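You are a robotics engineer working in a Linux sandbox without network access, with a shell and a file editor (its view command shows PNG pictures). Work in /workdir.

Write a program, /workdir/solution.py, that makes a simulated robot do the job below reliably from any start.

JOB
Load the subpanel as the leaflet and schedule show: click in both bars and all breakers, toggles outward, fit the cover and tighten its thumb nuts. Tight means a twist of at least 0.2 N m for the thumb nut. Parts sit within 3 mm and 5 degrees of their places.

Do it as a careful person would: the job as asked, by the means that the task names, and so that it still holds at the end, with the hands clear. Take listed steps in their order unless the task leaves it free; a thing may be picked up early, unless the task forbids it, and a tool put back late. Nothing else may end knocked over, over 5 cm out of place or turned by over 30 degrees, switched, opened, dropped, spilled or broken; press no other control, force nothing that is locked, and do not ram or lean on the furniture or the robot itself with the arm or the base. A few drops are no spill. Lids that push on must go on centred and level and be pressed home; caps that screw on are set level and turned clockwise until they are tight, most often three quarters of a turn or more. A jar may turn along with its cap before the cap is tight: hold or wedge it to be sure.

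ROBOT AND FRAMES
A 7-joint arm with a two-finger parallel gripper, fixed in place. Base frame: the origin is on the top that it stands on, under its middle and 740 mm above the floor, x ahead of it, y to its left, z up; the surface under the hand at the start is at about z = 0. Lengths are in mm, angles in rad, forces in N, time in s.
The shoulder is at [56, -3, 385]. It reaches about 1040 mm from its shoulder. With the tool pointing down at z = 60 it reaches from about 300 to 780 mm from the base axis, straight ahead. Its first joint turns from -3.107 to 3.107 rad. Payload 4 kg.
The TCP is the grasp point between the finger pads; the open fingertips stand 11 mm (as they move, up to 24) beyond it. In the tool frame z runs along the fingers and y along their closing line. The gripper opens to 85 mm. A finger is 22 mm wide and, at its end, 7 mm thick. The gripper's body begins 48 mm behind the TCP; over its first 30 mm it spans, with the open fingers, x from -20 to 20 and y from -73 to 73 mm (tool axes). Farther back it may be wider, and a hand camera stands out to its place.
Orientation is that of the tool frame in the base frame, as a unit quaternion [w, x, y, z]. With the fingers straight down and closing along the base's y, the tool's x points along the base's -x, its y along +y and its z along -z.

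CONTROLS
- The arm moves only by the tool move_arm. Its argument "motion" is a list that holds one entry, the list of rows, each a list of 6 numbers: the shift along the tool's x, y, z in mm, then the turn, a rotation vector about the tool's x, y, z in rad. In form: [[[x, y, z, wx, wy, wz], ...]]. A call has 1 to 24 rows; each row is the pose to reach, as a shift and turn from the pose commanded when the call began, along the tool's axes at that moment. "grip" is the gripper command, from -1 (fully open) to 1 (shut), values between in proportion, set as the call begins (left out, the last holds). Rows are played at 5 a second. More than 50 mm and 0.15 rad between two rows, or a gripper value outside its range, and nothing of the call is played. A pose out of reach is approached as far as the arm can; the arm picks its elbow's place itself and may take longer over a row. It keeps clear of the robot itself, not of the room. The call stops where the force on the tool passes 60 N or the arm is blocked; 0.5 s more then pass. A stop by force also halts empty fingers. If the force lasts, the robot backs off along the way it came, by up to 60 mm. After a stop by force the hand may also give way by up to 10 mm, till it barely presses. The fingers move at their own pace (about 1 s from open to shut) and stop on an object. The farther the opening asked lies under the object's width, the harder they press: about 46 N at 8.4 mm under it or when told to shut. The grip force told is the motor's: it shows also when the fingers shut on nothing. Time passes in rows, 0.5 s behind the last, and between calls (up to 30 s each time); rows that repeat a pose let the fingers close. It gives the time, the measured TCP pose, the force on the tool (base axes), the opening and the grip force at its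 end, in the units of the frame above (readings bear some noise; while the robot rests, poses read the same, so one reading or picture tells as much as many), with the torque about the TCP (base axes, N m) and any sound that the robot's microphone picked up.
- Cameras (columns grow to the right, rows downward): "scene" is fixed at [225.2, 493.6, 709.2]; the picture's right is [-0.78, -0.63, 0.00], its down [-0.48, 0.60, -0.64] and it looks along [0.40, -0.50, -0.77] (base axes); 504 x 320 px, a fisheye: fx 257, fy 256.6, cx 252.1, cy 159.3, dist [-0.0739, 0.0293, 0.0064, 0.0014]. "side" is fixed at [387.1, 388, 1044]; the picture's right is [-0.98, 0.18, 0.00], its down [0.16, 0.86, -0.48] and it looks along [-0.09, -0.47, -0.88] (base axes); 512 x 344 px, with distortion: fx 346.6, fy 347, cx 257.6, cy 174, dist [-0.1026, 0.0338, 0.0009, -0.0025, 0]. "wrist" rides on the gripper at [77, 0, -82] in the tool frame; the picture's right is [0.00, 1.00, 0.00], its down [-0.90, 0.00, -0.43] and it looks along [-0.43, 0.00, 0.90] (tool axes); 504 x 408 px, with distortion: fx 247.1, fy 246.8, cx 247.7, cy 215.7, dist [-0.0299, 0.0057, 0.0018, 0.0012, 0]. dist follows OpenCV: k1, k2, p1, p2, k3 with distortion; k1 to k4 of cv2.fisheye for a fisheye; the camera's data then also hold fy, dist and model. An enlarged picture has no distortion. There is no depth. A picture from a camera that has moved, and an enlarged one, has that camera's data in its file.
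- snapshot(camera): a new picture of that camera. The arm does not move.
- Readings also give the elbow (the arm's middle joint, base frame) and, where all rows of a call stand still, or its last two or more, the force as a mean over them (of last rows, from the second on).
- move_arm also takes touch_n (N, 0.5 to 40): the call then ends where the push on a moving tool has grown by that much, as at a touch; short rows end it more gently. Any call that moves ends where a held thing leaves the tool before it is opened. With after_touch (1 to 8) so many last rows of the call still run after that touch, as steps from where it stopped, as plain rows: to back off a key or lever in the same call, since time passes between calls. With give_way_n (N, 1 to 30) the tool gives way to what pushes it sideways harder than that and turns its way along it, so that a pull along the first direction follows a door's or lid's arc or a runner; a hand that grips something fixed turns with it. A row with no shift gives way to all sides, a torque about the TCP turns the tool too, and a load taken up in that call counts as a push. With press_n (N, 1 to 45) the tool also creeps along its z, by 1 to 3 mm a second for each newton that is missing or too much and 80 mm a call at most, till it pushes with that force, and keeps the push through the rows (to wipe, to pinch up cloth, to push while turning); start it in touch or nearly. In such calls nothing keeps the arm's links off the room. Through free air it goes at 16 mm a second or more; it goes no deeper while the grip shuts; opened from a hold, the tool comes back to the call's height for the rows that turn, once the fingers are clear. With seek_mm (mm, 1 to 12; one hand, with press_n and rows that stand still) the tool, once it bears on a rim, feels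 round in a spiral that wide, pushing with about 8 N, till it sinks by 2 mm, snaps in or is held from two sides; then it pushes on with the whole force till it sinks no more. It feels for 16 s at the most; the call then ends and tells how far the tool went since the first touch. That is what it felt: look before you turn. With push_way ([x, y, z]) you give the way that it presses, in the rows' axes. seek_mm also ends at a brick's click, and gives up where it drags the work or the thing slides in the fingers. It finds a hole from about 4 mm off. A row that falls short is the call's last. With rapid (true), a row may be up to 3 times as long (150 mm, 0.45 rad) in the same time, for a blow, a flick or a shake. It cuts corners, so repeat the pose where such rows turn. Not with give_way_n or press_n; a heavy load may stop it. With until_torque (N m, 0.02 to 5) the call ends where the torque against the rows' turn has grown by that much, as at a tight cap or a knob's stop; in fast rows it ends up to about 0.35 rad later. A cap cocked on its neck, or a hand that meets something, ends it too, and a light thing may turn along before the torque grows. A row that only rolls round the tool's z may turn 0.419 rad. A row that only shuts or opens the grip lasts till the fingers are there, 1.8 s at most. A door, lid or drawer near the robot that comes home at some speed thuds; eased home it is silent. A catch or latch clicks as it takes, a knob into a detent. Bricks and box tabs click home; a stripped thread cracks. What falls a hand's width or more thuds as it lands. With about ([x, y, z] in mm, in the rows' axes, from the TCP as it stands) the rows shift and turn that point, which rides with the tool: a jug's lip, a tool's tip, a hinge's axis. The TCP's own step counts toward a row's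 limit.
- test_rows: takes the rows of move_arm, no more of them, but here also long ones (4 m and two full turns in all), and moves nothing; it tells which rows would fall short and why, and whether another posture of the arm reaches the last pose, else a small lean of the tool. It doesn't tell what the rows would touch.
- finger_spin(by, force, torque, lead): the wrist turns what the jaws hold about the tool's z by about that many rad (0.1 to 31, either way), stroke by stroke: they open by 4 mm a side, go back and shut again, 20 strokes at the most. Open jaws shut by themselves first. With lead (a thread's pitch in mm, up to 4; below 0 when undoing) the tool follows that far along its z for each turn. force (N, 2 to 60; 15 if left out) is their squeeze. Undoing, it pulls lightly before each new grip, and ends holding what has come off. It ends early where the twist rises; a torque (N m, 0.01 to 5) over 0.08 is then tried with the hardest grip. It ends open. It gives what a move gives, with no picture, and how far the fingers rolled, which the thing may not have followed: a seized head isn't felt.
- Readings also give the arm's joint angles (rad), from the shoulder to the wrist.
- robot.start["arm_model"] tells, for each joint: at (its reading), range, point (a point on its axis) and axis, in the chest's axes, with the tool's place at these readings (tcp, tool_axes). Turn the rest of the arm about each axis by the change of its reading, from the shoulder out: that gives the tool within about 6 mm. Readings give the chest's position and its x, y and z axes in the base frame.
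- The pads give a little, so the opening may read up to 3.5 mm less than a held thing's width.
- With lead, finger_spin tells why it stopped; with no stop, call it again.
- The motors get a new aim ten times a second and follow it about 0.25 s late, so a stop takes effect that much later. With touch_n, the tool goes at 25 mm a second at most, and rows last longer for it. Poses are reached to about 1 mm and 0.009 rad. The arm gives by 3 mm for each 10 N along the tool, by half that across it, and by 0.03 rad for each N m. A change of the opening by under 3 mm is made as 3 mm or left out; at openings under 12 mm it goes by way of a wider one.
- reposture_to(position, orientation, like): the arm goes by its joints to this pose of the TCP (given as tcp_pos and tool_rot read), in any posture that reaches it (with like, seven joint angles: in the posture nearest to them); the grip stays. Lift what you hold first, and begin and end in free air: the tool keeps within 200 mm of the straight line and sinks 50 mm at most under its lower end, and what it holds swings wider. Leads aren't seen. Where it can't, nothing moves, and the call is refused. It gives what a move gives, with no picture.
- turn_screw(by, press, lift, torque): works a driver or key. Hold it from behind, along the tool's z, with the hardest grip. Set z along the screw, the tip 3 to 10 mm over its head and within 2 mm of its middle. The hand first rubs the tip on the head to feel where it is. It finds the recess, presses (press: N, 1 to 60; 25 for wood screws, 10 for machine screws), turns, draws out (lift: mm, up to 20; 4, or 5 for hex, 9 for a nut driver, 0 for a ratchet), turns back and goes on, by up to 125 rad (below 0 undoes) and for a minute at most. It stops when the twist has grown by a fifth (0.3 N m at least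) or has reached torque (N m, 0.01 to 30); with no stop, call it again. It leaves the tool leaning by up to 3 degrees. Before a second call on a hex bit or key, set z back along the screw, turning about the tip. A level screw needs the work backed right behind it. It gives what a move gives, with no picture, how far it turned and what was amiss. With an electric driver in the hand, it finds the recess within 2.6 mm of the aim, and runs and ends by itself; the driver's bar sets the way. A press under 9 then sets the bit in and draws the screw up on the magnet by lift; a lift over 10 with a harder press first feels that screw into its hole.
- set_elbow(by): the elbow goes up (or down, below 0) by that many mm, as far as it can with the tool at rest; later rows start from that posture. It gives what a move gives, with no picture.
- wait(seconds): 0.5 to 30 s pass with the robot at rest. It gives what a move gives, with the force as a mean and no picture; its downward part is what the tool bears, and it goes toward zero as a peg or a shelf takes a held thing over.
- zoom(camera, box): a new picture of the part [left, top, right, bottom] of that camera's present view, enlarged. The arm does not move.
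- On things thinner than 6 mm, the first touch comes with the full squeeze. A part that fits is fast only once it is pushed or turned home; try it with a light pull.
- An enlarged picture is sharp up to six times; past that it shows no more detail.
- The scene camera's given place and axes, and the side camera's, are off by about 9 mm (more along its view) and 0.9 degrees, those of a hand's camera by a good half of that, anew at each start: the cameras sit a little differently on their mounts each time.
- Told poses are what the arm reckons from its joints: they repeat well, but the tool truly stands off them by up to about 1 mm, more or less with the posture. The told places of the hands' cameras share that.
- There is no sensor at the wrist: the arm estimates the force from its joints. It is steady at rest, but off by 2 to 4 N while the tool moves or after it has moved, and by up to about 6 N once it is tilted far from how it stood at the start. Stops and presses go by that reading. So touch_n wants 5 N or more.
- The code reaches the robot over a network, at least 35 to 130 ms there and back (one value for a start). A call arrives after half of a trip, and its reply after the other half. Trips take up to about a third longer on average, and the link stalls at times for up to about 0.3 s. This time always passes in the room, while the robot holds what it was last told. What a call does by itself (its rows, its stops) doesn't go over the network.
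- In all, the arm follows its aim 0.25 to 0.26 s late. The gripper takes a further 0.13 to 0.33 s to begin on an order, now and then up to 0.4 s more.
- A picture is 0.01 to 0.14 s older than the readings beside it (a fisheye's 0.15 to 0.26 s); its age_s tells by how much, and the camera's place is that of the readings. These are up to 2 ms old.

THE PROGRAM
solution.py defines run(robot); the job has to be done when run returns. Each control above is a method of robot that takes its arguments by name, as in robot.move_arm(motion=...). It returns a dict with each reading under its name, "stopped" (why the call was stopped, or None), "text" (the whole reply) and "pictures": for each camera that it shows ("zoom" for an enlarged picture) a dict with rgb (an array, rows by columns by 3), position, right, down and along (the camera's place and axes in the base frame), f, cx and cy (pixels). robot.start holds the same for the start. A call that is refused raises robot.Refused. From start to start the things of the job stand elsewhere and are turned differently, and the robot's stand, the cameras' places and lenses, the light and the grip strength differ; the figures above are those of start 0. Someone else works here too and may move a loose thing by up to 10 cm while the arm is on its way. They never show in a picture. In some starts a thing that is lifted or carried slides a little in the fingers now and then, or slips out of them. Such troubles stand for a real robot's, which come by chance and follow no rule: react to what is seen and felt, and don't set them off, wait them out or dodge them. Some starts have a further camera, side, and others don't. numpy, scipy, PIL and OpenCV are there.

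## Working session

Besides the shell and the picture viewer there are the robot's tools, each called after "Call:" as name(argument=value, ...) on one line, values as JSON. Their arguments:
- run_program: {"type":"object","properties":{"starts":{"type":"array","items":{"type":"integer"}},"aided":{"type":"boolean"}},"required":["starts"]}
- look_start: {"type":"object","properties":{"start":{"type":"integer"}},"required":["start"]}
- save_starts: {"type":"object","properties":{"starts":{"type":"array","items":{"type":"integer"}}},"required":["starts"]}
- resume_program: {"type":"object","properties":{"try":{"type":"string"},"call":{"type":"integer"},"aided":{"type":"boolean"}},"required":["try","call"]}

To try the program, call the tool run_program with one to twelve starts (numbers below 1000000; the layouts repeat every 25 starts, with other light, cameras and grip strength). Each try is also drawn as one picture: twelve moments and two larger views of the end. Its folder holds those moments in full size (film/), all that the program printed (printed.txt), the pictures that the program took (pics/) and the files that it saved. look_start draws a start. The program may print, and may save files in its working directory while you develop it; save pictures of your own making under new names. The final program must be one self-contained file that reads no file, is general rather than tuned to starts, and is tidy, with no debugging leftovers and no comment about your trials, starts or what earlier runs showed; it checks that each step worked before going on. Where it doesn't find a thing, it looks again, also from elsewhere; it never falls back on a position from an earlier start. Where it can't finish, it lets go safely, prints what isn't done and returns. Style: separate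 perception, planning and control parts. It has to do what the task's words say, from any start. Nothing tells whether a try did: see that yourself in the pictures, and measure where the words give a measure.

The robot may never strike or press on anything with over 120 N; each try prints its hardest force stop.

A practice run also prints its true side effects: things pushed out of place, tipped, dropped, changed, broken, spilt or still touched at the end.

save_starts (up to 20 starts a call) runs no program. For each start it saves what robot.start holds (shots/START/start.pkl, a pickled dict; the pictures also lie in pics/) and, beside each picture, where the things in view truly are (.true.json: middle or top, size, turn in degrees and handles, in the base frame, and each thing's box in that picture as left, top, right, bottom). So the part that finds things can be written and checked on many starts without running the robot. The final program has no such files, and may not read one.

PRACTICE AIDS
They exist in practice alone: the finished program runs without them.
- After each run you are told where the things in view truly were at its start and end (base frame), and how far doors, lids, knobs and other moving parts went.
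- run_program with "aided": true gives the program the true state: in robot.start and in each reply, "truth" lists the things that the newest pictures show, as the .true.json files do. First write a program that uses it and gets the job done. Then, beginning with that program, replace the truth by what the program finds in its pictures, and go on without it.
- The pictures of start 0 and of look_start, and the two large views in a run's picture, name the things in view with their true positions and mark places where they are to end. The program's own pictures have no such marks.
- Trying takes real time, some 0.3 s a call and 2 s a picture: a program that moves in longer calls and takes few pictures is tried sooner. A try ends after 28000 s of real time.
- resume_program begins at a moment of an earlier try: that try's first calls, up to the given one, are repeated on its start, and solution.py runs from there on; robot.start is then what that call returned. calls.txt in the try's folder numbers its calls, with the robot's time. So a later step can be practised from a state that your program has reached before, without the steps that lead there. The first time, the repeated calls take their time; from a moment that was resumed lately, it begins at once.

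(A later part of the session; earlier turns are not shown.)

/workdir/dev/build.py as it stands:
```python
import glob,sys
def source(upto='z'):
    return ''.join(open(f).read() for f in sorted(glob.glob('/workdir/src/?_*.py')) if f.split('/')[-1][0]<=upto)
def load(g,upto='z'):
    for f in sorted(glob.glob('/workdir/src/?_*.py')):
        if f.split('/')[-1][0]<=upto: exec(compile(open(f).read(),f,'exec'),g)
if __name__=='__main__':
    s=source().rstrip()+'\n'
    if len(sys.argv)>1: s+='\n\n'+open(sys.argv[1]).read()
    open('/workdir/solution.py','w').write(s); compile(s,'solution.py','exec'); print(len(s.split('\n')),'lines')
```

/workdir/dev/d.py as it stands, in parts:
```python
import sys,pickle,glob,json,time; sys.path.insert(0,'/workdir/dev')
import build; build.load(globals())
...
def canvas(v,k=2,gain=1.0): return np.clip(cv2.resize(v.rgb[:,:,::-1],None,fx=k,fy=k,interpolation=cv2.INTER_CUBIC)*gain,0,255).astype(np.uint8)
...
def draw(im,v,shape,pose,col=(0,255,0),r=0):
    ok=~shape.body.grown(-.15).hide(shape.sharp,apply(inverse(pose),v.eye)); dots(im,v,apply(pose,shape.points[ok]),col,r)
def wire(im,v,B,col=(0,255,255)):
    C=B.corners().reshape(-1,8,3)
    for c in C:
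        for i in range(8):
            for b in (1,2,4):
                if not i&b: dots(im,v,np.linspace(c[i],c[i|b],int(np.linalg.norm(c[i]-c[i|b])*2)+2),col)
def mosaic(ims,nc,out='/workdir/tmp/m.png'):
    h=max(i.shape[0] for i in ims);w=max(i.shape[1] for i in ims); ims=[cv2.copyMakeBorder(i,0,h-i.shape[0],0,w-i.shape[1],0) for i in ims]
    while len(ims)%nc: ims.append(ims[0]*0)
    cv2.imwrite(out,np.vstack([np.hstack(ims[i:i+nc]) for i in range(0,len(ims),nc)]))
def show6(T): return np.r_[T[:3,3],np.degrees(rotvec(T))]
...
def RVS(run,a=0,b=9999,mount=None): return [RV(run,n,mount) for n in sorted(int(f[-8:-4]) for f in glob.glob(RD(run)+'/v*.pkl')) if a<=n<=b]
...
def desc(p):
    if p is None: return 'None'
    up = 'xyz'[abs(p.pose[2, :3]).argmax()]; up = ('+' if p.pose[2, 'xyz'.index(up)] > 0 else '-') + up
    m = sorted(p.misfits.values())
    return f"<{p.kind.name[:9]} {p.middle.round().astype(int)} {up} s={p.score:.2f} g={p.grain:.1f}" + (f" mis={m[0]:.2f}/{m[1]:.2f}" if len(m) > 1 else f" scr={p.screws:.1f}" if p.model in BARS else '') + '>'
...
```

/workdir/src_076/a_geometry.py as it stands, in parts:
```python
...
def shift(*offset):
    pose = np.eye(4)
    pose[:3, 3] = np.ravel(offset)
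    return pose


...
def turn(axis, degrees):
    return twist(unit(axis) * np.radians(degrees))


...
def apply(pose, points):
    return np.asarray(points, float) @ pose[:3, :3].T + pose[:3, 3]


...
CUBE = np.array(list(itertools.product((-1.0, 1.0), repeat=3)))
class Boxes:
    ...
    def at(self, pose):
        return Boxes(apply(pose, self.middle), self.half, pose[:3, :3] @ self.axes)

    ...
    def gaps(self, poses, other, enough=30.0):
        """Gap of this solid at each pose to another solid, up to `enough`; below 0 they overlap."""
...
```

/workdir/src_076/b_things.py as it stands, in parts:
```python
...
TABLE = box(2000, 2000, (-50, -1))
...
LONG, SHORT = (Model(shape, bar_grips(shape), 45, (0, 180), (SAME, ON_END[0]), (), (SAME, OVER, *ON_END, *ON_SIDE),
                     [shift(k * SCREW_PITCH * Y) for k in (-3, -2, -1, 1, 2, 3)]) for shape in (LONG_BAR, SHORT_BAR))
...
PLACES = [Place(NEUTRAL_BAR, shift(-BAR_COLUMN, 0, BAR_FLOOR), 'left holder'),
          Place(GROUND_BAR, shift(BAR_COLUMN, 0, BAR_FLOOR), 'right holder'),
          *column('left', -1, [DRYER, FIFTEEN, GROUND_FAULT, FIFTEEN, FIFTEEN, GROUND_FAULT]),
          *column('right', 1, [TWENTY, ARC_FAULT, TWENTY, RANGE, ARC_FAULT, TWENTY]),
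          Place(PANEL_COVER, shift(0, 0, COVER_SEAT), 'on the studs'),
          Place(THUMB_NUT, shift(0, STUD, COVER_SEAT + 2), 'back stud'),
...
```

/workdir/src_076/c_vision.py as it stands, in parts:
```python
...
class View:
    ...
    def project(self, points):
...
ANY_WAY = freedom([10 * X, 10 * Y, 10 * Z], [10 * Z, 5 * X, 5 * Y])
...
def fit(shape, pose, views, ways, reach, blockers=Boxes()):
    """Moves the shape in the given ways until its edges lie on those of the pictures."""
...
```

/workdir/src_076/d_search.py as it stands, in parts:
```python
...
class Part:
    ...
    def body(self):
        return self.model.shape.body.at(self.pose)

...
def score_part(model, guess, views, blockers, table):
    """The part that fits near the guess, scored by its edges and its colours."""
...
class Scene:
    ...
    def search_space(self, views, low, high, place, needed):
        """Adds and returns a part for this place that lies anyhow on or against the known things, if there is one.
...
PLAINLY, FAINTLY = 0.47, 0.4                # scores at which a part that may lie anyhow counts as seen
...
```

View /workdir/runs/077_start482/film.png

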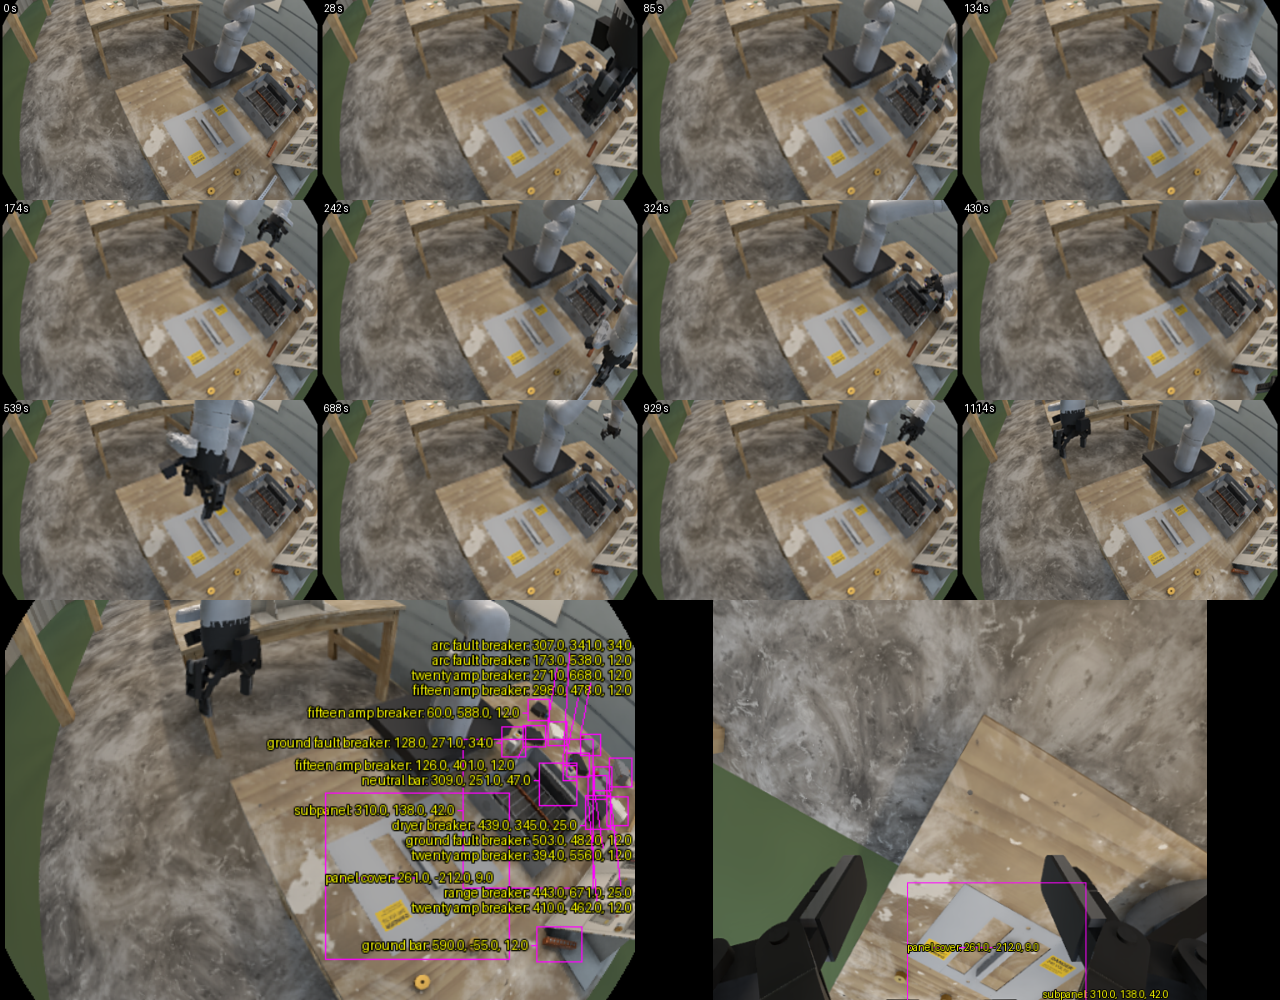

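```bash
cd /workdir; sed -n 1,260p src/g_job.py
```

```text
# ======================================================================================
# Control: looking round
# ======================================================================================

class Scout:
    """Takes the hand clear of everything from pose to pose, and the camera to what must be seen."""
    TALL = STAND + box(2000, 2000, (0, 325))        # nothing on the worktop is higher
    BEHIND = box(670, (180, 540), (0, 320))         # where the boards stand, in the panel's frame
    LOOKS = [(380, 0, -2.2), (220, 0, -2.2), (300, 36, None), (220, 0, -0.7),       # distance, slant, wrist's roll
             (220, 0, 0.7), (300, -36, None), (220, 0, 2.2), (380, 0, 2.2)]

    def __init__(self, arm):
        self.arm, self.scene, self.part = arm, None, None       # `part` is the one in hand
        self.unseen = Boxes()                                   # room to keep out of for now
        self.failed = []                                        # poses of the tool at which a grip did not work

    def obstacles(self):
        known = self.scene and self.scene.panel is not None
        return self.scene.solids(without=self.part) + self.unseen if known else self.TALL

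    def body(self):
        """The hand and what it holds, in the tool frame."""
        body = hand(int(round(self.arm.opening)))
        return body + self.part.model.shape.body.at(inverse(self.arm.held.pose)) if self.arm.held else body

    def go_to_first(self, goals, obstacles=None, wedged=True):
        """Takes the hand to the first of these poses that it can get to, and tells which that is.
        If it can get to none because it is wedged in, it first works its way out."""
        obstacles = self.obstacles() if obstacles is None else obstacles
        for k, goal in enumerate(goals[:10]):
            if route := plan_route(self.arm.tool, goal, self.body(), obstacles):
                self.arm.follow(route)
                return k
        if wedged and len(goals) and (route := way_out(self.arm.tool, self.body(), obstacles)):
            self.arm.follow(route)
            return self.go_to_first(goals, obstacles, wedged=False)
        raise Setback('the hand cannot get there')

    def go(self, goal, obstacles=None):
        self.go_to_first([goal], obstacles)

    def ready_fingers(self, opening):
        """Opens or narrows the empty fingers; higher up, if here they would brush something."""
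        swept = solid(*(fingers(int(each)) for each in np.linspace(self.arm.opening, opening, 4)[1:]))
        tools = np.array([shift(rise * Z) @ self.arm.aim for rise in range(0, 80, 10)])
        clear = swept.gaps(tools, self.obstacles()) > 5
        if not clear[0]:
            self.go_to_first(tools[clear])
        self.arm.set_fingers(opening)

    def go_to_see(self, points, distance, sides=FROM_ABOVE, without=None):
        self.go_to_first(lookouts(points, sides, distance, self.arm.tool, int(round(self.arm.opening)),
                                  self.obstacles(), self.scene.solids(without=without)))

    def survey(self):
        """Finds the panel, the boards and the parts."""
        arm, views = self.arm, []
        arm.slide(shift(max(0, 395 - arm.tool[2, 3]) * Z) @ arm.tool @ twist(arm.joints[6] / 3 * Z), 45)
        for distance in (480, 580):
            for swing in np.linspace(-105, 93, 7)[::-1 if arm.tool[1, 3] > 0 else 1]:
                self.go(overlook(swing, distance), self.TALL)
                views.append(arm.look())
            self.scene = Scene(table_shade(views))
            if any(self.measure_panel(guess) for guess in self.scene.panel_guesses(views)):
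                break
        else:
            raise Setback('the panel is not to be seen')
        for view in views:
            view.remount(arm.mount)
        self.find_boards(views)
        views += self.tour()
        self.scene.find_boards(views)
        self.scene.search(views, *self.scene.region(), MODELS)

    def find_boards(self, views):
        """Finds the leaflet and the schedule in these pictures, or else in more, taken from their front."""
        panel = self.scene.panel
        self.scene.find_boards(views)
        self.unseen = self.BEHIND.at(panel)
        for x in (-350, 0, 350):
            if len(self.scene.boards) < 2:
                with suppress(Setback):
                    self.go_to_see(apply(panel, [x, 300, 120] + 80 * CUBE), 450, facing(-panel[:3, 1]))
                    views.append(self.arm.look())
                    self.scene.find_boards(views)
        self.unseen = Boxes()

    def measure_panel(self, guess):
        """Tells whether the panel is near the guess. If so, looks at it from near and far and with the hand
        turned every way, which also tells how the camera sits on its mount."""
        arm, sightings = self.arm, []

        def look(pose, distance, obstacles, sides=FROM_ABOVE, roll=None):
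            corners = PANEL_HULL.at(pose).corners()
            self.go_to_first(lookouts(corners, sides, distance, arm.tool, int(FULL_OPENING), obstacles, roll=roll),
                             obstacles)
            view = arm.look(corners, 12 if sightings else 80)
            found = sight_panel(pose, view, 20 if sightings else 80)
            if found.score > 0.45:
                sightings.append((view, inverse(view.pose) @ found.pose))
                arm.mount, pose = calibrate(sightings)
            return pose

        with suppress(Setback):
            guess = look(guess, 470, self.TALL)
        if not sightings:
            return False
        low = STAND + box(2000, 2000, (0, 90)) + self.BEHIND.at(guess)
        for distance, slant, roll in self.LOOKS:
            with suppress(Setback):
                guess = look(guess, distance, low, sides_near(slanted(slant, guess[:3, 0])), roll)
        self.scene.panel = guess
        return True

    def check_panel(self):
        """Looks whether the panel has been shoved."""
        corners = PANEL_HULL.at(self.scene.panel).corners()
        with suppress(Setback):
            self.go_to_see(corners, 420)
            self.scene.track_panel([self.arm.look(corners, 40)], 40)

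    def tour(self, sides=FROM_ABOVE):
        """Pictures that between them show the whole worktop from above."""
        unseen, views = self.scene.ground(), []
        blockers = self.scene.fixtures() + PANEL_HULL.at(self.scene.panel)
        for _ in range(18):
            apart = np.linalg.norm(unseen[:, None] - unseen, axis=2)
            gain = (apart < 170).sum(1) / (np.linalg.norm(unseen - self.arm.tool[:3, 3], axis=1) + 100)
            if not len(unseen):
                break
            apart = apart[gain.argmax()]
            done = apart < 90
            with suppress(Setback):
                self.go_to_see(unseen[apart < 170], 340, sides)
                views.append(self.arm.look())
                done |= covered(views[-1], unseen, blockers)
            unseen = unseen[~done]
        return views

    def inspect(self, part, sides):
        """Looks closely at a part and round it; returns what lies there now, if anything."""
        corners, middle = part.body.corners(), part.middle
        self.go_to_see(corners, 380 if part.model is PLATE else 260, sides, without=part)
        views = [self.arm.look(), self.arm.look(corners, 25)]
        now = self.update(views, middle)
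        for side in (1, -1):
            if now in self.scene.loose and not now.certain and now.model in BARS + BREAKERS:
                with suppress(Setback):
                    self.go_to_see(now.body.corners(), 240, facing(side * now.pose[:3, 2]), without=now)
                    views.append(self.arm.look(now.body.corners()))
                    self.scene.track(views[1:])
        return now if now in self.scene.loose else None

    def update(self, views, spot, reach=130):
        self.scene.track(views)
        self.scene.search(views, spot - reach, spot + reach, MODELS[1:], thorough=True)
        near = [part for part in self.scene.loose if np.linalg.norm((part.middle - spot)[:2]) < 30]
        return max(near, key=lambda part: part.score, default=None)

    def doubt_neighbours(self, part):
        """Looks from two more sides at whatever seems to lie by a part, and forgets what that doesn't bear out."""
        scene = self.scene
        for other in [each for each in scene.loose if np.linalg.norm(each.middle - part.middle) < 150]:
            if other is not part and other.score < SURE:
                views, corners = [], other.body.corners()
                for way in (scene.panel[:3, 0], -scene.panel[:3, 0]):
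                    self.go_to_see(corners, 300, sides_near(slanted(25, way)), without=other)
                    views.append(self.arm.look(corners, 25))
                if judge(other.model, other.pose, views, scene.solids(without=other), scene.table).score < LIKELY:
                    scene.loose.remove(other)

    def rummage(self, place, spot, needed):
        """Looks from five sides for a part that lies on or against something near a spot; returns it, if any."""
        scene, views, reach = self.scene, [], max(150, 1.3 * place.kind.model.shape.radius)
        space = spot * (X + Y) + 40 * Z + CUBE * [reach, reach, 40]
        scene.loose = [part for part in scene.loose if part.model is not place.kind.model
                       or not part.lodged and part.score > SURE or abs(part.middle - spot)[:2].max() > reach]
        for way in [Z] + [slanted(24, heading(angle)) for angle in range(0, 360, 90)]:
            with suppress(Setback):
                self.go_to_see(space, 220 + reach, sides_near(way))
                views.append(self.arm.look(space, 20))
        if not views:
            return None
        scene.track_panel(views)
        return scene.search_space(views, space.min(0), space.max(0), place, needed)

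    def find(self, kind, sides=FROM_ABOVE):
        """A loose part of this kind that a close look has just borne out."""
        for attempt in range(3):
            passed = []
            while candidates := [part for part in self.scene.candidates(kind, doubtful=attempt > 0)
                                 if all(np.linalg.norm(part.middle - spot) > 20 for spot in passed)]:
                part = min(candidates, key=lambda each: 6 * each.misfits.get(kind, 1) + self.effort(each))
                passed.append(part.middle)
                part = self.inspect(part, sides)
                if part and part.kind is kind and part.sharp:
                    return part
            sides = sides_near(slanted(25, heading(120 * attempt)))
            views = self.tour(sides)
            self.scene.track(views)
            self.scene.search(views, *self.scene.region(), MODELS, thorough=attempt > 0)
        raise Missing(f'no {kind.name} is to be seen')

    def effort(self, part):
        """How hard a part is to take, by the room round it, how well it was seen, and earlier failures."""
        cramped = min(grip_costs(part.pose, part.model.grips, self.scene.solids(without=part)).min(), 5)
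        failures = sum(np.linalg.norm(tool[:3, 3] - part.middle) < 50 for tool in self.failed)
        return cramped - 4 * part.score + 2 * failures


# ======================================================================================
# Control: the job
# ======================================================================================

class Job(Scout):
    ATTEMPTS = 12
    NUDGES = [(0, 0), (0, -0.8), (0, 0.8), (0.8, 0), (-0.8, 0), (1.3, -1.3), (-1.3, -1.3), (1.3, 1.3), (-1.3, 1.3)]

    def __init__(self, arm):
        super().__init__(arm)
        self.view = None        # the last picture of the part in hand
        self.nut = None         # where the nut that was set on last will be once it is tight
        self.turns = 0.0        # how far it has been turned
        self.astray = []        # spots where a part may have fallen, each with the score that a sighting needs

    def complete(self, place):
        self.fill(place)
        self.reseat()
        if place.kind is THUMB_NUT:
            self.screw_down(place)

    def fill(self, place):
        """Brings a part of the right kind to its place and makes it fast, with several attempts."""
        searched, snaps = False, self.arm.snaps
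        for attempt in range(self.ATTEMPTS):
            sides = sides_near(slanted(20, heading(100 * attempt))) if attempt > 1 else FROM_ABOVE
            try:
                if not self.retrieve(place, snaps):
                    self.bring(self.find(place.kind, sides), place)
                return
            except Missing:
                if searched:
                    raise
                last_seen = [part.middle for part in self.scene.vanished if part.kind is place.kind][-2:]
                self.astray += [(spot, FAINTLY) for spot in [self.scene.panel[:3, 3], *last_seen]]
                searched = True
            except Setback as setback:
                print(f'{place.kind.name}, {place.where}: {setback}; trying again')
                self.recover()
                if attempt % 3 == 2:
                    self.check_panel()
        raise Setback(f'the {place.kind.name} would not go to its place')

    def bring(self, part, place):
        for _ in range(5):
            target, is_place = self.carry(self.pick_up(part, place))
            if is_place:
                return self.install(place, target)
```

```bash
cd /workdir; W=170 dev/lg.sh 077_start482 145 175 all | cut -c1-200 | head -60; grep -n "LEAFLET\|SCHEDULE_BOARD\|FENCE\|STAND" src/b_things.py
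```

```text
 145 366 . 3 p [489.2 -22. 49.2] F [-1.1 -0.2 -0.7] Tz 0.08 op 17.9 q [-0.3 1. 0.1 1.7 -0.7 0.9 -0.4] el 603
 145 366 pick_up -> w=18 tilt=30 cpu=2.2
 146 369 . 13 p [ 520.9 -111.9 99.4] F [-2.2 0.9 0.9] Tz -0.34 op 17.9 q [-0.8 1.1 -0.3 1.5 -0.5 1. 0.9] el 579
 147 370 . set_elbow by=300 p [ 520.6 -111.8 99.3] F [-1.9 0.6 0.6] Tz -0.35 op 17.9 q [-0.8 1.1 -0.2 1.5 -0.6 1. 0.9] el 585 OOR row 1
 148 372 . 13 p [ 532.2 -148.4 87.4] F [-1.6 0.3 3.2] Tz -0.17 op 0.0 q [-1.1 1.2 -0.5 1.5 -0.5 0.9 1.7] el 524 stopped in row 7: the held thing left the tool; the comman
 149 373 . wait seconds=0.5 p [ 532.2 -148.6 87.8] F [-1.8 0.2 3. ] Tz -0.19 op 0.0 q [-1.1 1.2 -0.5 1.5 -0.5 0.9 1.7] el 525
 149 373 SETBACK it slipped out of the fingers
 149 373 PRINT ground bar, right holder: it slipped out of the fingers; trying again
 149 373 recover 
 150 374 . 1 grip=0.53 p [ 532.2 -148.6 87.7] F [-1.7 -0.1 3. ] Tz -0.17 op 20.0 q [-1.1 1.2 -0.5 1.5 -0.5 0.9 1.7] el 524
 151 376 . 6 p [ 500.3 -186.1 239.1] F [-0.8 -0.2 0.5] Tz -0.14 op 20.0 q [-0.8 0.6 -0.3 1.7 -0.2 0.8 1.5] el 736
 152 378 . 1 grip=-1.0 p [ 500.7 -186.1 239.3] F [-0.7 -0.7 0.6] Tz -0.11 op 84.9 q [-0.8 0.6 -0.3 1.7 -0.2 0.8 1.5] el 736
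 153 378 track -> gone <range bre [ 556 -158 25] -y s=0.34 g=0.4 mis=0.55/1.05> cpu=0.1
 153 378 search -> 15 cpu=7.8
 154 388 . 2 p [ 500.8 -186.7 308.3] F [-1. -0.2 0.9] Tz -0.21 op 84.9 q [-0.8 0.5 -0.3 1.6 -0.2 1. 1.5] el 757
 156 390 . 5 p [ 603.5 -173.7 304. ] F [-0.7 0.8 -0.2] Tz -0.07 op 84.9 q [-0.4 0.9 -0.1 0.9 -0. 1.6 0.8] el 658
 158 393 . 7 p [515.2 -81.5 304. ] F [-1.7 -0.5 1.1] Tz 0.19 op 84.9 q [-0.3 0.4 -0.2 1.7 0.3 0.9 1.2] el 773
 160 397 . 14 p [482.7 -97.6 300.9] F [-0.2 -0.4 -0.4] Tz 0.06 op 84.9 q [ 0.1 0.3 0.2 1.9 0.1 0.8 -0.6] el 787
 161 400 . 13 p [ 451.6 -110.9 298.2] F [-2.1 0.9 0.2] Tz -0.01 op 84.9 q [ 0.4 0.2 0.7 2.1 0.1 0.6 -2.2] el 793
 163 403 . 5 p [ 548.8 -215.5 304.3] F [-1.2 -0.2 1.7] Tz 0.03 op 84.9 q [-0.3 0.7 0.3 1.1 -0.2 1.4 -1.3] el 698
 164 403 fit track_panel s=0.55 seen=0.99 [-0.4 2.8 -0. 0. 0. -0.5]
 164 403 tour 
 165 430 . 7 p [ 615.8 -215. 233.7] F [-1.8 0.6 0.1] Tz 0.31 op 84.9 q [-0.1 1. 0.2 0.8 0.1 1.5 -0.9] el 597
 167 433 . 7 p [ 328.8 -174.9 233.1] F [-1. -0.7 0.7] Tz 0.24 op 84.9 q [-0. 0.5 0.3 2. 0.3 0.9 -1.1] el 761
 169 438 . 18 p [211.3 300.6 232.3] F [-1.6 0.3 1.6] Tz -0.08 op 84.9 q [ 0.1 0.5 -0.8 2.2 -0.1 0.6 0.4] el 753
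 170 439 . set_elbow by=300 p [211.4 300.5 232.4] F [-1.2 1.1 0.8] Tz -0.06 op 84.9 q [ 0.3 0.4 -0.6 2.2 -0.3 0.6 0.7] el 767 OOR row 1
 172 442 . 8 p [466.3 503.3 232.6] F [-1.6 1.4 0.4] Tz 0.07 op 84.9 q [ 0.6 1. -0.3 0.9 -0.2 1.3 0.5] el 604
 174 444 . 7 p [212.9 593.9 227.1] F [-1. 0. 0.5] Tz -0.03 op 84.9 q [ 0.8 0.9 -0.5 1.3 -0.2 0.9 0.5] el 652
 175 446 . set_elbow by=300 p [212.8 593.9 226.4] F [-1.2 0.3 0.4] Tz -0.17 op 84.9 q [ 1. 0.8 -0.1 1.3 -0.6 1. 0.7] el 668 OOR row 1
154:LEAFLET = board_shape(420, (8, 308), 30, box(210, (5, 190), (0, 8)), box(200, (102, 189), (0, 0.3)))
155:STAND = solid(box((-90, 121), (-130, 216), (67, 101)), box(22, 22, (101, 1200)).at(shift(-55, 161, 0)),
161:FENCE = mirrored(box((670, 2000), 2000, (0, 1200)), X) + mirrored(box(670, (540, 2000), (0, 1200)), Y)
343:SCHEDULE_BOARD = board_shape(220, (15, 315), 25, box(80, (-8, 70), (0, 20)),
```

```bash
cd /workdir; sed -n 260,622p src/g_job.py
```

```text
                return self.install(place, target)
            unsure = self.arm.held.play or not part.certain
            self.set_down(target)
            if unsure:
                part = self.find(place.kind)
        raise Setback('it could not be turned the right way')

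    def pick_up(self, part, place):
        """Lifts a part by the grip that best takes it to this place, or just away; returns the plan for that."""
        transfer = Transfer(self.scene, part, place)
        if not (grips := transfer.grips(part)):
            self.doubt_neighbours(part)
            transfer = Transfer(self.scene, part, place)
        if not (grips := grips or transfer.grips(part)):
            self.drag(part)
            raise Setback('there was no room for the fingers')
        grips.sort(key=lambda grip: sum(max(difference(part.pose @ grip.pose, tool)) < 12 for tool in self.failed))
        self.take(part, grips)
        self.arm.slide(shift(20 * Z) @ self.arm.aim, 10)
        return transfer

    def drag(self, part):
        """Draws a part out of a tight spot, with the shut fingers pressed lightly on its top."""
        arm, options = self.arm, drags(self.scene, part)
        self.ready_fingers(0)
        tool, way = options[self.go_to_first([tool @ shift(-APPROACH * Z) for tool, _ in options])]
        arm.touch(tool @ shift(6 * Z), 6)
        if difference(arm.tool, tool)[0] < 5:
            arm.press(8, along=way)
            part.pose = shift((arm.tool - tool)[:3, 3] * (X + Y)) @ part.pose
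        arm.back_off()

    def take(self, part, grips, in_panel=False):
        """Closes the fingers on a part, with the first of these grips that the hand can get to."""
        arm = self.arm
        self.ready_fingers(grips[0].opening(in_panel))
        grip = grips[self.go_to_first([part.pose @ grip.pose @ shift(-APPROACH * Z) for grip in grips])]
        arm.set_fingers(grip.opening(in_panel))
        self.failed.append(part.pose @ grip.pose)
        part.pose = self.confirm(part)
        tool = part.pose @ grip.pose
        arm.slide(tool @ shift(-APPROACH * Z))
        if arm.touch(tool, 12, 5.0):
            arm.back_off()
            raise Setback('the fingers met something')
        arm.settle(tool, 0.8)
        arm.set_fingers(0)
        if not grip.width - 4 < arm.opening < grip.width + grip.play + 3:
            arm.set_fingers(grip.opening(in_panel))
            arm.back_off()
            raise Setback('the fingers did not close on it as they should')
        self.failed.pop()
        taken = inverse(part.pose) @ arm.tool
        self.part, arm.held = part, replace(grip, pose=shift(taken[:3, 3] - grip.pose[:3, 3]) @ grip.pose)

    def confirm(self, part):
        """Just where a part lies before the fingers, provided that it lies as was thought."""
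        shape, others = part.model.shape, self.scene.solids(without=part)
        views = [self.arm.look(part.body.corners())]
        found = fit(shape, part.pose, views, NEARLY_FLAT, 5, others)
        if found.score < 0.35 or difference(found.pose, part.pose)[0] > 4.5:
            raise Setback('it is no longer where it was')
        rivals = [fit(shape, found.pose @ move, views, NEARLY_FLAT, 5, others) for move in part.model.lookalikes]
        if (best := max([found, *rivals], key=lambda each: each.weight)).weight > 1.15 * found.weight:
            part.pose = best.pose
            raise Setback('it does not lie as was thought')
        return found.pose

    def carry(self, transfer):
        """Takes the part to hover over its next stop; returns that, and whether it is the part's place."""
        for _ in range(4):
            target, is_place = self.hover(transfer)
            if self.arm.held.play or self.check_hold(target):
                return target, is_place
        raise Setback('it keeps sliding in the fingers')

    def hover(self, transfer):
        targets = transfer.targets(self.arm.held)
        return targets[self.go_to_first([shift((self.part.model.hover if is_place else 25) * Z) @ target
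                                         @ self.arm.held.pose for target, is_place in targets])]

    def check_hold(self, target):
        """Measures how the part lies in the fingers, and tells whether it has stayed put; if not, this grip
        no longer serves to fit it. What lies behind it can mislead, so bad news gets a second look."""
        arm = self.arm
        found, slid = self.measure_hold(target)
        if slid or found.score < 0.3:
            self.go_to_first([shift(apply(turn(Z, bearing(target[:3, 0]) + angle), [9, 11, 14])) @ arm.aim
                              for angle in range(0, 360, 90)] + [arm.aim])
            found, slid = self.measure_hold(target)
        if found.score < 0.25:
            raise Setback('it cannot be made out in the fingers')
        arm.held.pose = inverse(found.pose) @ self.view.tool
        arm.held.firm &= not slid
        return not slid

    def measure_hold(self, target):
        """Fits the part in hand to a picture that also shows where it is to go."""
        arm, part, shape = self.arm, self.part, self.part.model.shape
        poses = (arm.tool @ inverse(arm.held.pose), target)
        self.view = arm.look(np.vstack([shape.body.at(pose).corners() for pose in poses]), 45)
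        return fit_in_hand(shape, arm.held, part.pose[2, :3], self.view, self.scene.solids(without=part))

    def set_down(self, target):
        tool = target @ self.arm.held.pose
        self.arm.slide(shift(max(self.arm.tool[2, 3] - tool[2, 3], 3) * Z) @ tool)
        self.arm.touch(shift(-12 * Z) @ tool)
        self.part.pose = target
        self.let_go()

    def let_go(self, in_panel=False):
        self.arm.ease()
        if self.arm.held:
            self.arm.set_fingers(self.arm.held.opening(in_panel))
        self.part = None
        self.arm.back_off()

    def install(self, place, target):
        arm, part, scene = self.arm, self.part, self.scene
        reference = LOADED if part.model in (PLATE, KNOB) else scene.assembly()
        hiding = solid(part.model.shape.body.at(arm.tool @ inverse(arm.held.pose)),
                       *(each.body for each in scene.fitted if each.model in (PLATE, KNOB)))
        panel = fit(reference, scene.panel, [self.view], ALMOST_FIXED, 2.5, hiding).pose
        seen = panel @ inverse(scene.panel) @ target
        if part.model is PLATE:
            self.seat_cover(seen)
        elif part.model is KNOB:
            self.start_nut(seen)
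        else:
            self.click_in(seen, panel)
        scene.count_fitted(part, target)
        scene.move_panel(panel)
        self.let_go(in_panel=True)

    def lower(self, target, clear, home, axes):
        """Lowers the part from `clear` mm above its place, a little aside each time, and feels about unless it
        comes within `home` mm of it. Whenever it ends about that near, yields how many snaps had been heard
        before; gives up once it has slid."""
        arm, seat = self.arm, target @ self.arm.held.pose
        creep = np.zeros(3)     # how far feeling about has shifted it in the fingers

        def height():
            return arm.tool[2, 3] - seat[2, 3]

        for nudge in self.NUDGES:
            aside = axes[:3, :2] @ nudge - creep
            arm.settle(shift(aside + clear * Z) @ seat)
            snaps = arm.snaps
            arm.touch(shift(aside - 4 * Z) @ seat, step=2.0)
            slid = height() >= home and self.measure_hold(target)[1]
            if height() >= home and not slid:
                arm.press(10, seek_mm=3)
            if height() < home + 1.5 and not slid or arm.snaps > snaps:
                yield snaps
                slid = height() < -3.5
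            arm.ease()
            arm.slide(shift((seat[2, 3] + clear - arm.aim[2, 3]) * Z) @ arm.aim)
            if slid:
                break
            found, slid = self.measure_hold(target)
            if found.score > LIKELY and not slid:
                creep = (found.pose - arm.tool @ inverse(arm.held.pose))[:3, 3] * (X + Y)
        arm.slide(shift(self.part.model.hover * Z) @ seat)
        raise Setback('it does not go in')

    def click_in(self, target, panel):
        arm = self.arm
        seat = shift(-3 * panel[:3, 1] * (self.part.model in BREAKERS)) @ target @ arm.held.pose
        arm.slide(shift(self.part.model.hover * Z) @ seat)
        if arm.touch(shift(9 * Z) @ seat, 10, 5.0):
            arm.slide(shift(self.part.model.hover * Z) @ seat)
            raise Setback('something is in its way')
        for snaps in self.lower(target, 7, 3, panel):
            if self.press_home(snaps):
                return

    def press_home(self, snaps):
        """Presses ever harder until a snap is heard beyond so many; tells whether one was."""
        for force in (32, 45):
            if self.arm.snaps == snaps:
                self.arm.press(force)
        return self.arm.snaps > snaps

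    def press_again(self, part, snaps):
        """Does the same for a part that sits in its place and is not in hand."""
        grips = [grip for grip in part.model.grips if grip.firm]
        costs = grip_costs(part.pose, grips, self.scene.solids(without=part), True)[0]
        seat = part.pose
        try:
            self.take(part, [grips[k] for k in np.argsort(costs)], in_panel=True)
            return self.press_home(snaps)
        finally:
            part.pose = seat
            if self.part:
                self.let_go(in_panel=True)

    def reseat(self):
        """Presses the bars and breakers home again, the nearest first, while the sounds say that one is loose."""
        arm, here = self.arm, self.arm.tool[:3, 3]
        clipped = [part for part in self.scene.fitted if part.model in BARS + BREAKERS]
        for part in sorted(clipped, key=lambda each: np.linalg.norm(each.middle - here)):
            if arm.snaps - arm.pops < len(clipped):
                with suppress(Setback):
                    self.press_again(part, arm.snaps)
        if arm.snaps - arm.pops < len(clipped):
            print('A bar or breaker was heard to come loose, and was not heard to go home again.')
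        arm.pops = arm.snaps - len(clipped)

    def seat_cover(self, target):
        for _ in self.lower(target, 22, 2, target):
            return self.arm.press(12)

    def start_nut(self, target):
        """Sets a nut over the stud's tip, down to where the thread begins."""
        next(self.lower(target, 19, 10, target))
        self.nut = shift((self.arm.tool @ inverse(self.arm.held.pose))[:3, 3] * (X + Y) + target[2, 3] * Z)
        self.turns = 0.0

    def screw_down(self, place):
        """Tightens the nut that was just set on. If that fails, looks for it, and sets it on anew if it is gone."""
        for _ in range(4):
            part = self.scene.fitted[-1]
            try:
                return self.tighten(part)
            except Setback as setback:
                print(f'{place.kind.name}, {place.where}: {setback}; trying again')
            self.check_panel()
            self.go_to_see(part.body.corners(), 260, without=part)
            guess = shift(max(THREAD - self.turns, 0) * Z) @ part.pose
            found = fit(NUT, guess, [self.arm.look(part.body.corners(), 40)], FLAT, 20)
            if found.score > LIKELY:
                self.nut = shift((found.pose - guess + part.pose)[:3, 3])
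            else:
                self.scene.fitted.pop()
                self.fill(place)
        raise Setback('the nut cannot be tightened')

    def tighten(self, part):
        """Turns the nut down its thread, stroke by stroke, until it is tight."""
        arm = self.arm
        grip, length = plan_strokes(self.nut, self.scene.solids(without=part))
        self.go(self.nut @ grip.pose @ shift(-APPROACH * Z))
        try:
            while self.turns < THREAD + 6:
                rise = shift(max(THREAD - self.turns, 0) * Z)
                arm.settle(rise @ self.nut @ grip.pose, 0.9)
                arm.set_fingers(0)
                if arm.opening < grip.width - 4:
                    raise Setback('the jaws missed it')
                self.nut = centred(self.nut, grip, arm.tool)
                if self.twist(rise @ self.nut, grip, length, self.turns > THREAD + 0.3):
                    return
                self.nut, self.turns = centred(self.nut, grip, arm.tool), self.turns + length / 360
                arm.set_fingers(grip.opening())
                arm.play(stroke(rise @ self.nut, grip, length, 0))
            raise Setback('it does not get tight')
        finally:
            arm.set_fingers(grip.opening())
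            arm.back_off()

    def twist(self, nut, grip, length, overdue):
        """One clockwise stroke, in single steps wherever the nut resists; tells whether it is tight.
        A tight nut stays behind, and its corners force the jaws apart: that takes about 0.5 N m."""
        arm, angle = self.arm, 0.0
        while angle < length - 8 and (overdue or arm.play(stroke(nut, grip, angle, length), until_torque=0.3)):
            angle = max(angle, (10 - bearing((inverse(nut) @ arm.tool @ inverse(grip.pose))[:3, 0])) % 360 - 10)
            narrowest = arm.opening
            for tool in stroke(nut, grip, angle, min(angle + 60, length)):
                arm.play([tool, tool])
                narrowest = min(narrowest, arm.opening)
                if arm.opening > max(narrowest + 0.6, grip.width + 0.9):
                    return True
                if np.linalg.norm(arm.force[:2]) > 12:      # much more would shove the panel
                    return False
            angle += 60
        return False

    def recover(self):
        """Gets the hand free after a setback: a part in it is set aside, one that fell is looked for."""
        for attempt in range(4):
            if self.arm.held:
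                with suppress(Setback):
                    self.set_aside(attempt)
        if self.arm.held:
            raise Setback('the hand cannot get rid of a part')
        if self.part:
            with suppress(Setback):
                self.look_for_fallen()

    def set_aside(self, attempt):
        """Lays the part in hand flat on the table; at later attempts unmeasured, and at last just as it is held."""
        arm, part = self.arm, self.part
        if attempt:
            arm.touch(shift(40 * Z) @ arm.aim, 20, 5.0)
        if attempt < 2:
            return self.set_down((self.hover if attempt else self.carry)(Transfer(self.scene, part, None))[0])
        self.go_to_first(drop_offs(self.scene, part, arm.held))
        arm.touch(shift(-50 * Z) @ arm.aim)
        part.pose, part.score = arm.tool @ inverse(arm.held.pose), 0.0      # it may topple: any sighting is better
        self.let_go()

    def look_for_fallen(self):
        def count():
            return sum(part.model is model and part.score > 0.4 for part in self.scene.loose)

        model, spot = self.part.model, self.arm.tool[:3, 3] * (X + Y)
        self.scene.loose.remove(self.part)
        self.astray.append((spot, FAINTLY))
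        self.part, before = None, count()
        self.arm.set_fingers(self.arm.opening + 20)
        self.go_to_see(spot + 60 * CUBE * (X + Y) + 10 * Z, 330)
        self.arm.set_fingers(FULL_OPENING)
        self.update([self.arm.look()], spot, 250)
        if count() > before:
            self.astray.pop()
            if PANEL_HULL.at(self.scene.panel).distance(spot[None]).min() == 0:
                self.astray.append((spot, PLAINLY))

    def retrieve(self, place, snaps):
        """Finds the parts that have come to lie on or against something, and lays them flat on the table.
        Tells whether one has fallen right into this place instead, and has snapped home there."""
        while self.astray:
            (spot, needed), middle = self.astray[-1], self.scene.panel[:3, 3]
            part = self.rummage(place, spot, needed)
            if not part and 30 < np.linalg.norm((spot - middle)[:2]) < 300:
                part = self.rummage(place, middle, needed)
            if part and part.lodged:
                self.astray[-1] = (part.middle, PLAINLY)
                seats = [seat for seat in place.seats(self.scene.panel) if max(difference(part.pose, seat)) < 4.5]
                if seats and part.model in BARS + BREAKERS and self.press_again(part, snaps):
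                    self.scene.count_fitted(part, seats[0])
                    self.astray = []
                    return True
                transfer = self.pick_up(part, None)
            self.astray.pop()
            if self.arm.held:
                self.set_down(self.carry(transfer)[0])
        return False

    def stand_clear(self):
        """Lowers onto whatever is below anything that is still in hand, and takes the hand up and away."""
        arm = self.arm
        if arm.held:
            with suppress(Setback):
                arm.touch(shift(-arm.tool[2, 3] * Z) @ arm.tool)
                self.let_go()
        try:
            self.go(overlook(np.clip(bearing(arm.tool[:3, 3] - SHOULDER), -90, 90)))
        except Setback:
            arm.touch(shift(max(200 - arm.tool[2, 3], 0) * Z) @ arm.tool, 15, 5.0)


def run(robot):
    job, todo = Job(Arm(robot)), list(PLACES)
    try:
        job.survey()
        while todo:
            job.complete(todo[0])
            todo.pop(0)
    except Setback as setback:
        print(f'Stopped: {setback}. Not done:', '; '.join(f'{place.kind.name} ({place.where})' for place in todo))
    with suppress(Setback):
        job.stand_clear()
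```

```bash
cd /workdir; sed -n 138,165p src/b_things.py; sed -n 335,347p src/b_things.py; cat > tmp/a.py <<'E'
import sys; sys.path.insert(0,'/workdir/dev')
from d import *
vs=RVS('077_start482',148,200)
print([v.n for v in vs])
ims=[]
for v in vs[:9]:
    im=canvas(v,1); sc=v.scene
    for sh,pose in sc.boards.items(): wire(im,v,sh.body.at(pose))
    cv2.putText(im,str(v.n),(5,20),0,.6,(0,0,255),2); ims.append(im)
for sh,pose in sc.boards.items(): print(show6(pose))
mosaic(ims,3)
E
python tmp/a.py
```

```text
    """A head with flats on a narrow collar."""
    body = solid(*[part.at(turn(Z, angle)) for part in (box(13, 3.4, (4, 15)), box(7.8, 2, (0, 4)))
                   for angle in range(0, 180, 30)])
    rings = [(15 * Z, 13.3), (4 * Z, 13.3), (4 * Z, 8.0), (0 * Z, 8.0), (15 * Z, 3.3), (0 * Z, 3.3)]
    return Shape(body, step=2.5, drawn=Boxes(), rings=rings, warm=body)


def board_shape(width, span, lean, foot, printed):
    """A sheet that leans back from its foot, which is the origin, with printed fields."""
    sheet = box(width / 2, span, (-3, 0)).at(turn(X, 90 - lean))
    return Shape(sheet + foot, step=10, drawn=sheet + printed.at(turn(X, 90 - lean)))


PANEL, COVER, NUT = panel_shape(), cover_shape(), nut_shape()
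SINGLE, DOUBLE = breaker_shape(1), breaker_shape(2)
LONG_BAR, SHORT_BAR = bar_shape(140, 13, copper=False), bar_shape(90, 8, copper=True)
LEAFLET = board_shape(420, (8, 308), 30, box(210, (5, 190), (0, 8)), box(200, (102, 189), (0, 0.3)))
STAND = solid(box((-90, 121), (-130, 216), (67, 101)), box(22, 22, (101, 1200)).at(shift(-55, 161, 0)),
              *[box(127, 34, (0, 67)).at(turn(Z, angle)) for angle in range(0, 180, 30)],
              box(50, 50, (101, 440)).at(shift(60, 0, 0)))
TABLE = box(2000, 2000, (-50, -1))
PANEL_HULL = box(144.8, 124.8, (0, 65.6))
# The work keeps within this far of the panel, which stands in the middle of the worktop.
FENCE = mirrored(box((670, 2000), 2000, (0, 1200)), X) + mirrored(box(670, (540, 2000), (0, 1200)), Y)


def resting(shape, tip):
    """The pose in which the shape, tipped over like this, lies on the table above the origin."""
def schedule_entry(place):
    """The field that the schedule shows for a breaker, and the label in it."""
    side, (_, along, _) = np.sign(place.pose[0, 3]), place.pose[:3, 3]
    half = 1.083 * place.kind.model.shape.high[1] - 0.4
    entry = box((5 * side, 99 * side), half, (0, 0.3)) + box((55 * side, 89 * side), half - 5, (0.3, 0.6))
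    return entry.at(shift(0, 135.5 + 1.083 * along, 0))


SCHEDULE_BOARD = board_shape(220, (15, 315), 25, box(80, (-8, 70), (0, 20)),
                             solid(*(schedule_entry(place) for place in PLACES if place.kind.model in BREAKERS)))
# What shows of the loaded panel through the cover.
LOADED = Shape(solid(*(place.kind.model.shape.body.at(place.pose) for place in PLACES if place.kind.model in BREAKERS)),
               step=5, bevel=0.35, rings=[(np.array([0, side * STUD, STUD_TOP]), 3.0) for side in (-1, 1)])
[153, 155, 157, 159, 162, 164, 166, 168, 171, 173, 176, 178, 181, 183, 185, 187, 190, 192, 194, 197, 199]
[528.79 151.18   0.     0.     0.   -90.23]
[577.88 525.86   0.    -0.     0.   -88.72]
```

View /workdir/tmp/m.png

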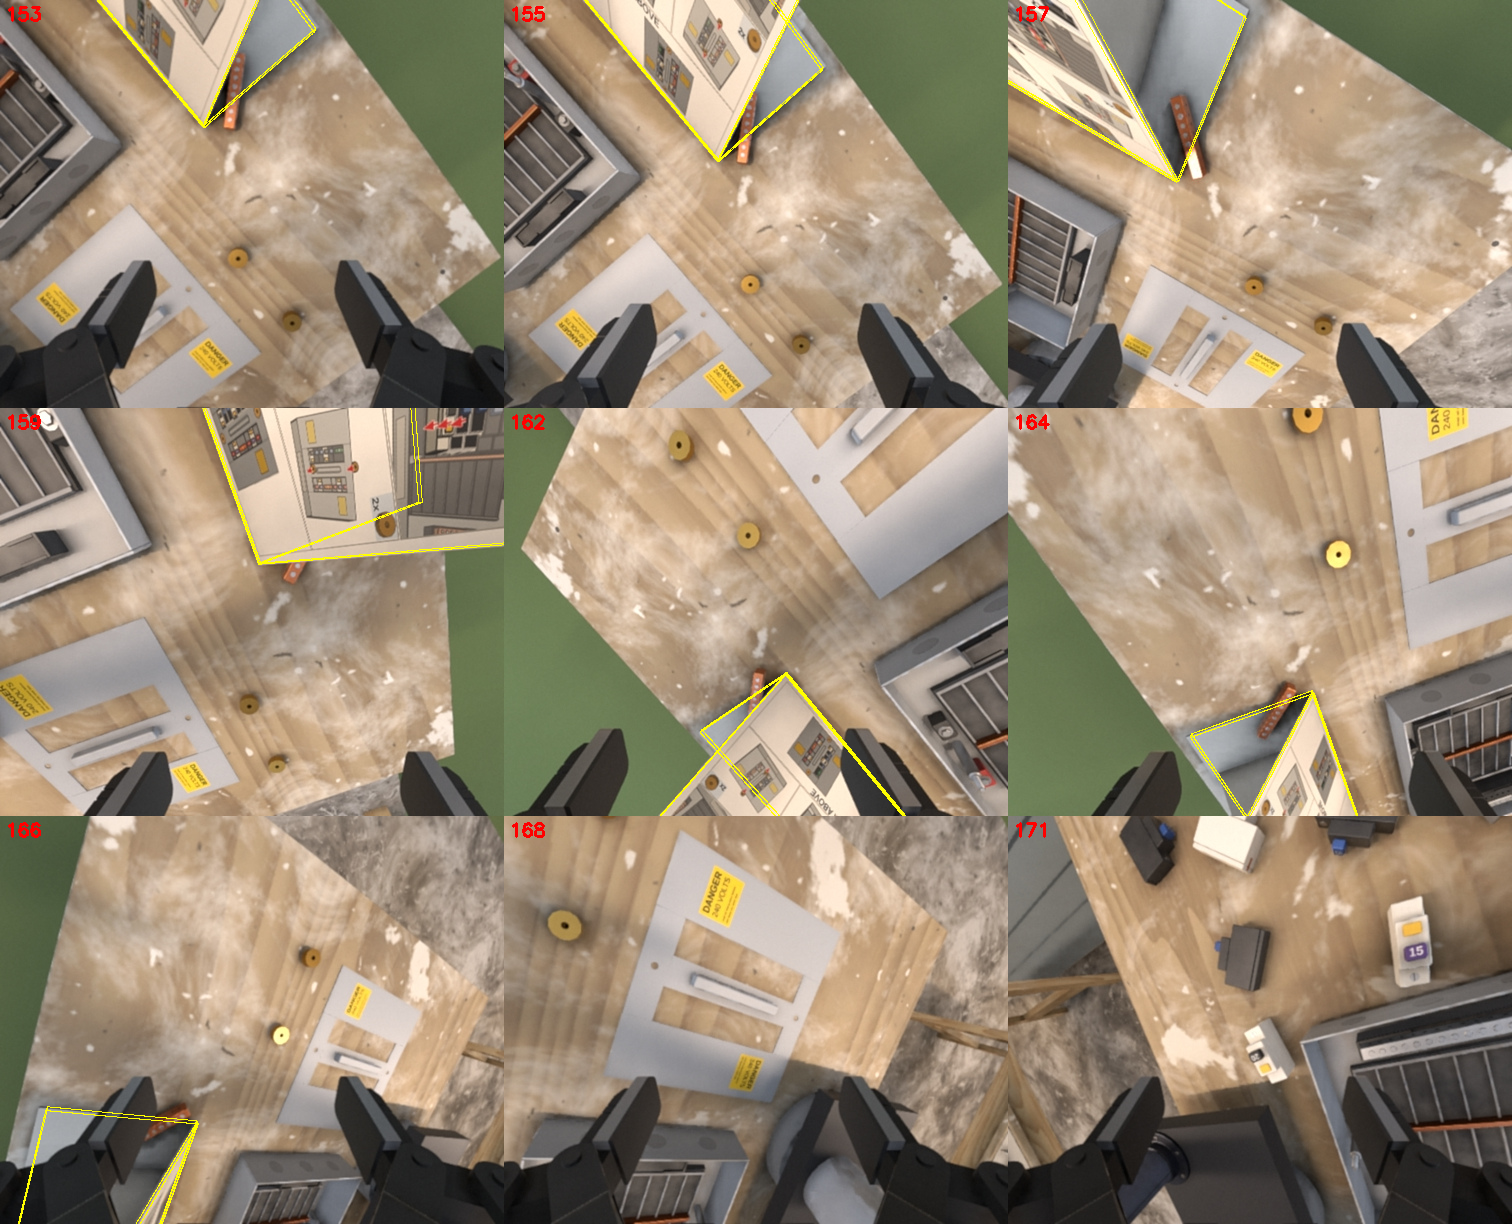

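```bash
cd /workdir; cat > tmp/a.py <<'E'
import sys; sys.path.insert(0,'/workdir/dev')
from d import *
vs=RVS('077_start482',155,164)
sc=vs[-1].scene
print([desc(p) for p in sc.loose][-5:])
shape=SHORT.shape
solids=sc.solids()
# fit near truth
best=[]
for roll in range(0,360,90):
  for yaw in range(0,180,15):
    g=shift(590,-55,12)@turn(Z,yaw)@turn(Y,roll)@shift(-shape.middle)
    f=fit(shape,g,vs,ANY_WAY,5,solids); f=fit(shape,f.pose,vs,ANY_WAY,3,solids)
    best.append(f)
best.sort(key=lambda f:-f.weight)
for f in best[:6]: print(round(f.score,2),round(f.seen,2),round(f.weight),apply(f.pose,shape.middle),f.pose[2,:3],shape.body.gaps(f.pose,solids+TABLE), score_part(SHORT,f.pose,vs,solids,sc.table).score)
ims=[]
for v in vs:
    im=canvas(v,3); draw(im,v,shape,best[0].pose)
    for sh,pose in sc.boards.items(): wire(im,v,sh.body.at(pose))
    u,w=(v.project(apply(best[0].pose,shape.middle)[None])[0]*3).astype(int)
    ims.append(cv2.resize(im[max(w-170,0):w+170,max(u-200,0):u+200],None,fx=1.25,fy=1.25))
mosaic(ims,3)
spot=np.array([532,-148,0.]); reach=150
space = spot * (X + Y) + 40 * Z + CUBE * [reach, reach, 40]
t=time.time()
print(desc(sc.search_space(vs,space.min(0),space.max(0),PLACES[1],FAINTLY)),time.time()-t)
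E
python tmp/a.py
```

```text
['<arc fault [172 537  12] +y s=0.49 g=1.6 mis=0.23/0.52>', '<15 A brea [ 60 588  12] -y s=0.46 g=1.4 mis=0.23/1.49>', '<dryer bre [439 345  25] -y s=0.41 g=1.4 mis=0.15/1.44>', '<thumb nut [ 451 -343    8] +z s=0.70 g=1.6>', '<thumb nut [ 454 -221    8] +z s=0.67 g=1.4>']
0.66 2.34 282 [589.85 -54.82  12.06] [-0.04  0.   -1.  ] [-4.22] 0.6570178786105256
0.66 2.34 280 [589.87 -54.86  13.09] [0.04 0.   1.  ] [-4.18] 0.6559874518461204
0.65 2.34 279 [589.85 -54.82  12.07] [-0.04  0.   -1.  ] [-4.2] 0.6553719995689952
0.65 2.34 278 [589.88 -54.86  13.07] [0.04 0.   1.  ] [-4.22] 0.6578507665915113
0.57 2.28 195 [588.73 -54.01  10.84] [-1.    0.06  0.01] [-7.11] 0.5692325411108013
0.57 2.28 195 [588.73 -54.    10.85] [-1.    0.06  0.01] [-7.09] 0.5695631445412073
None 21.86793279647827
```

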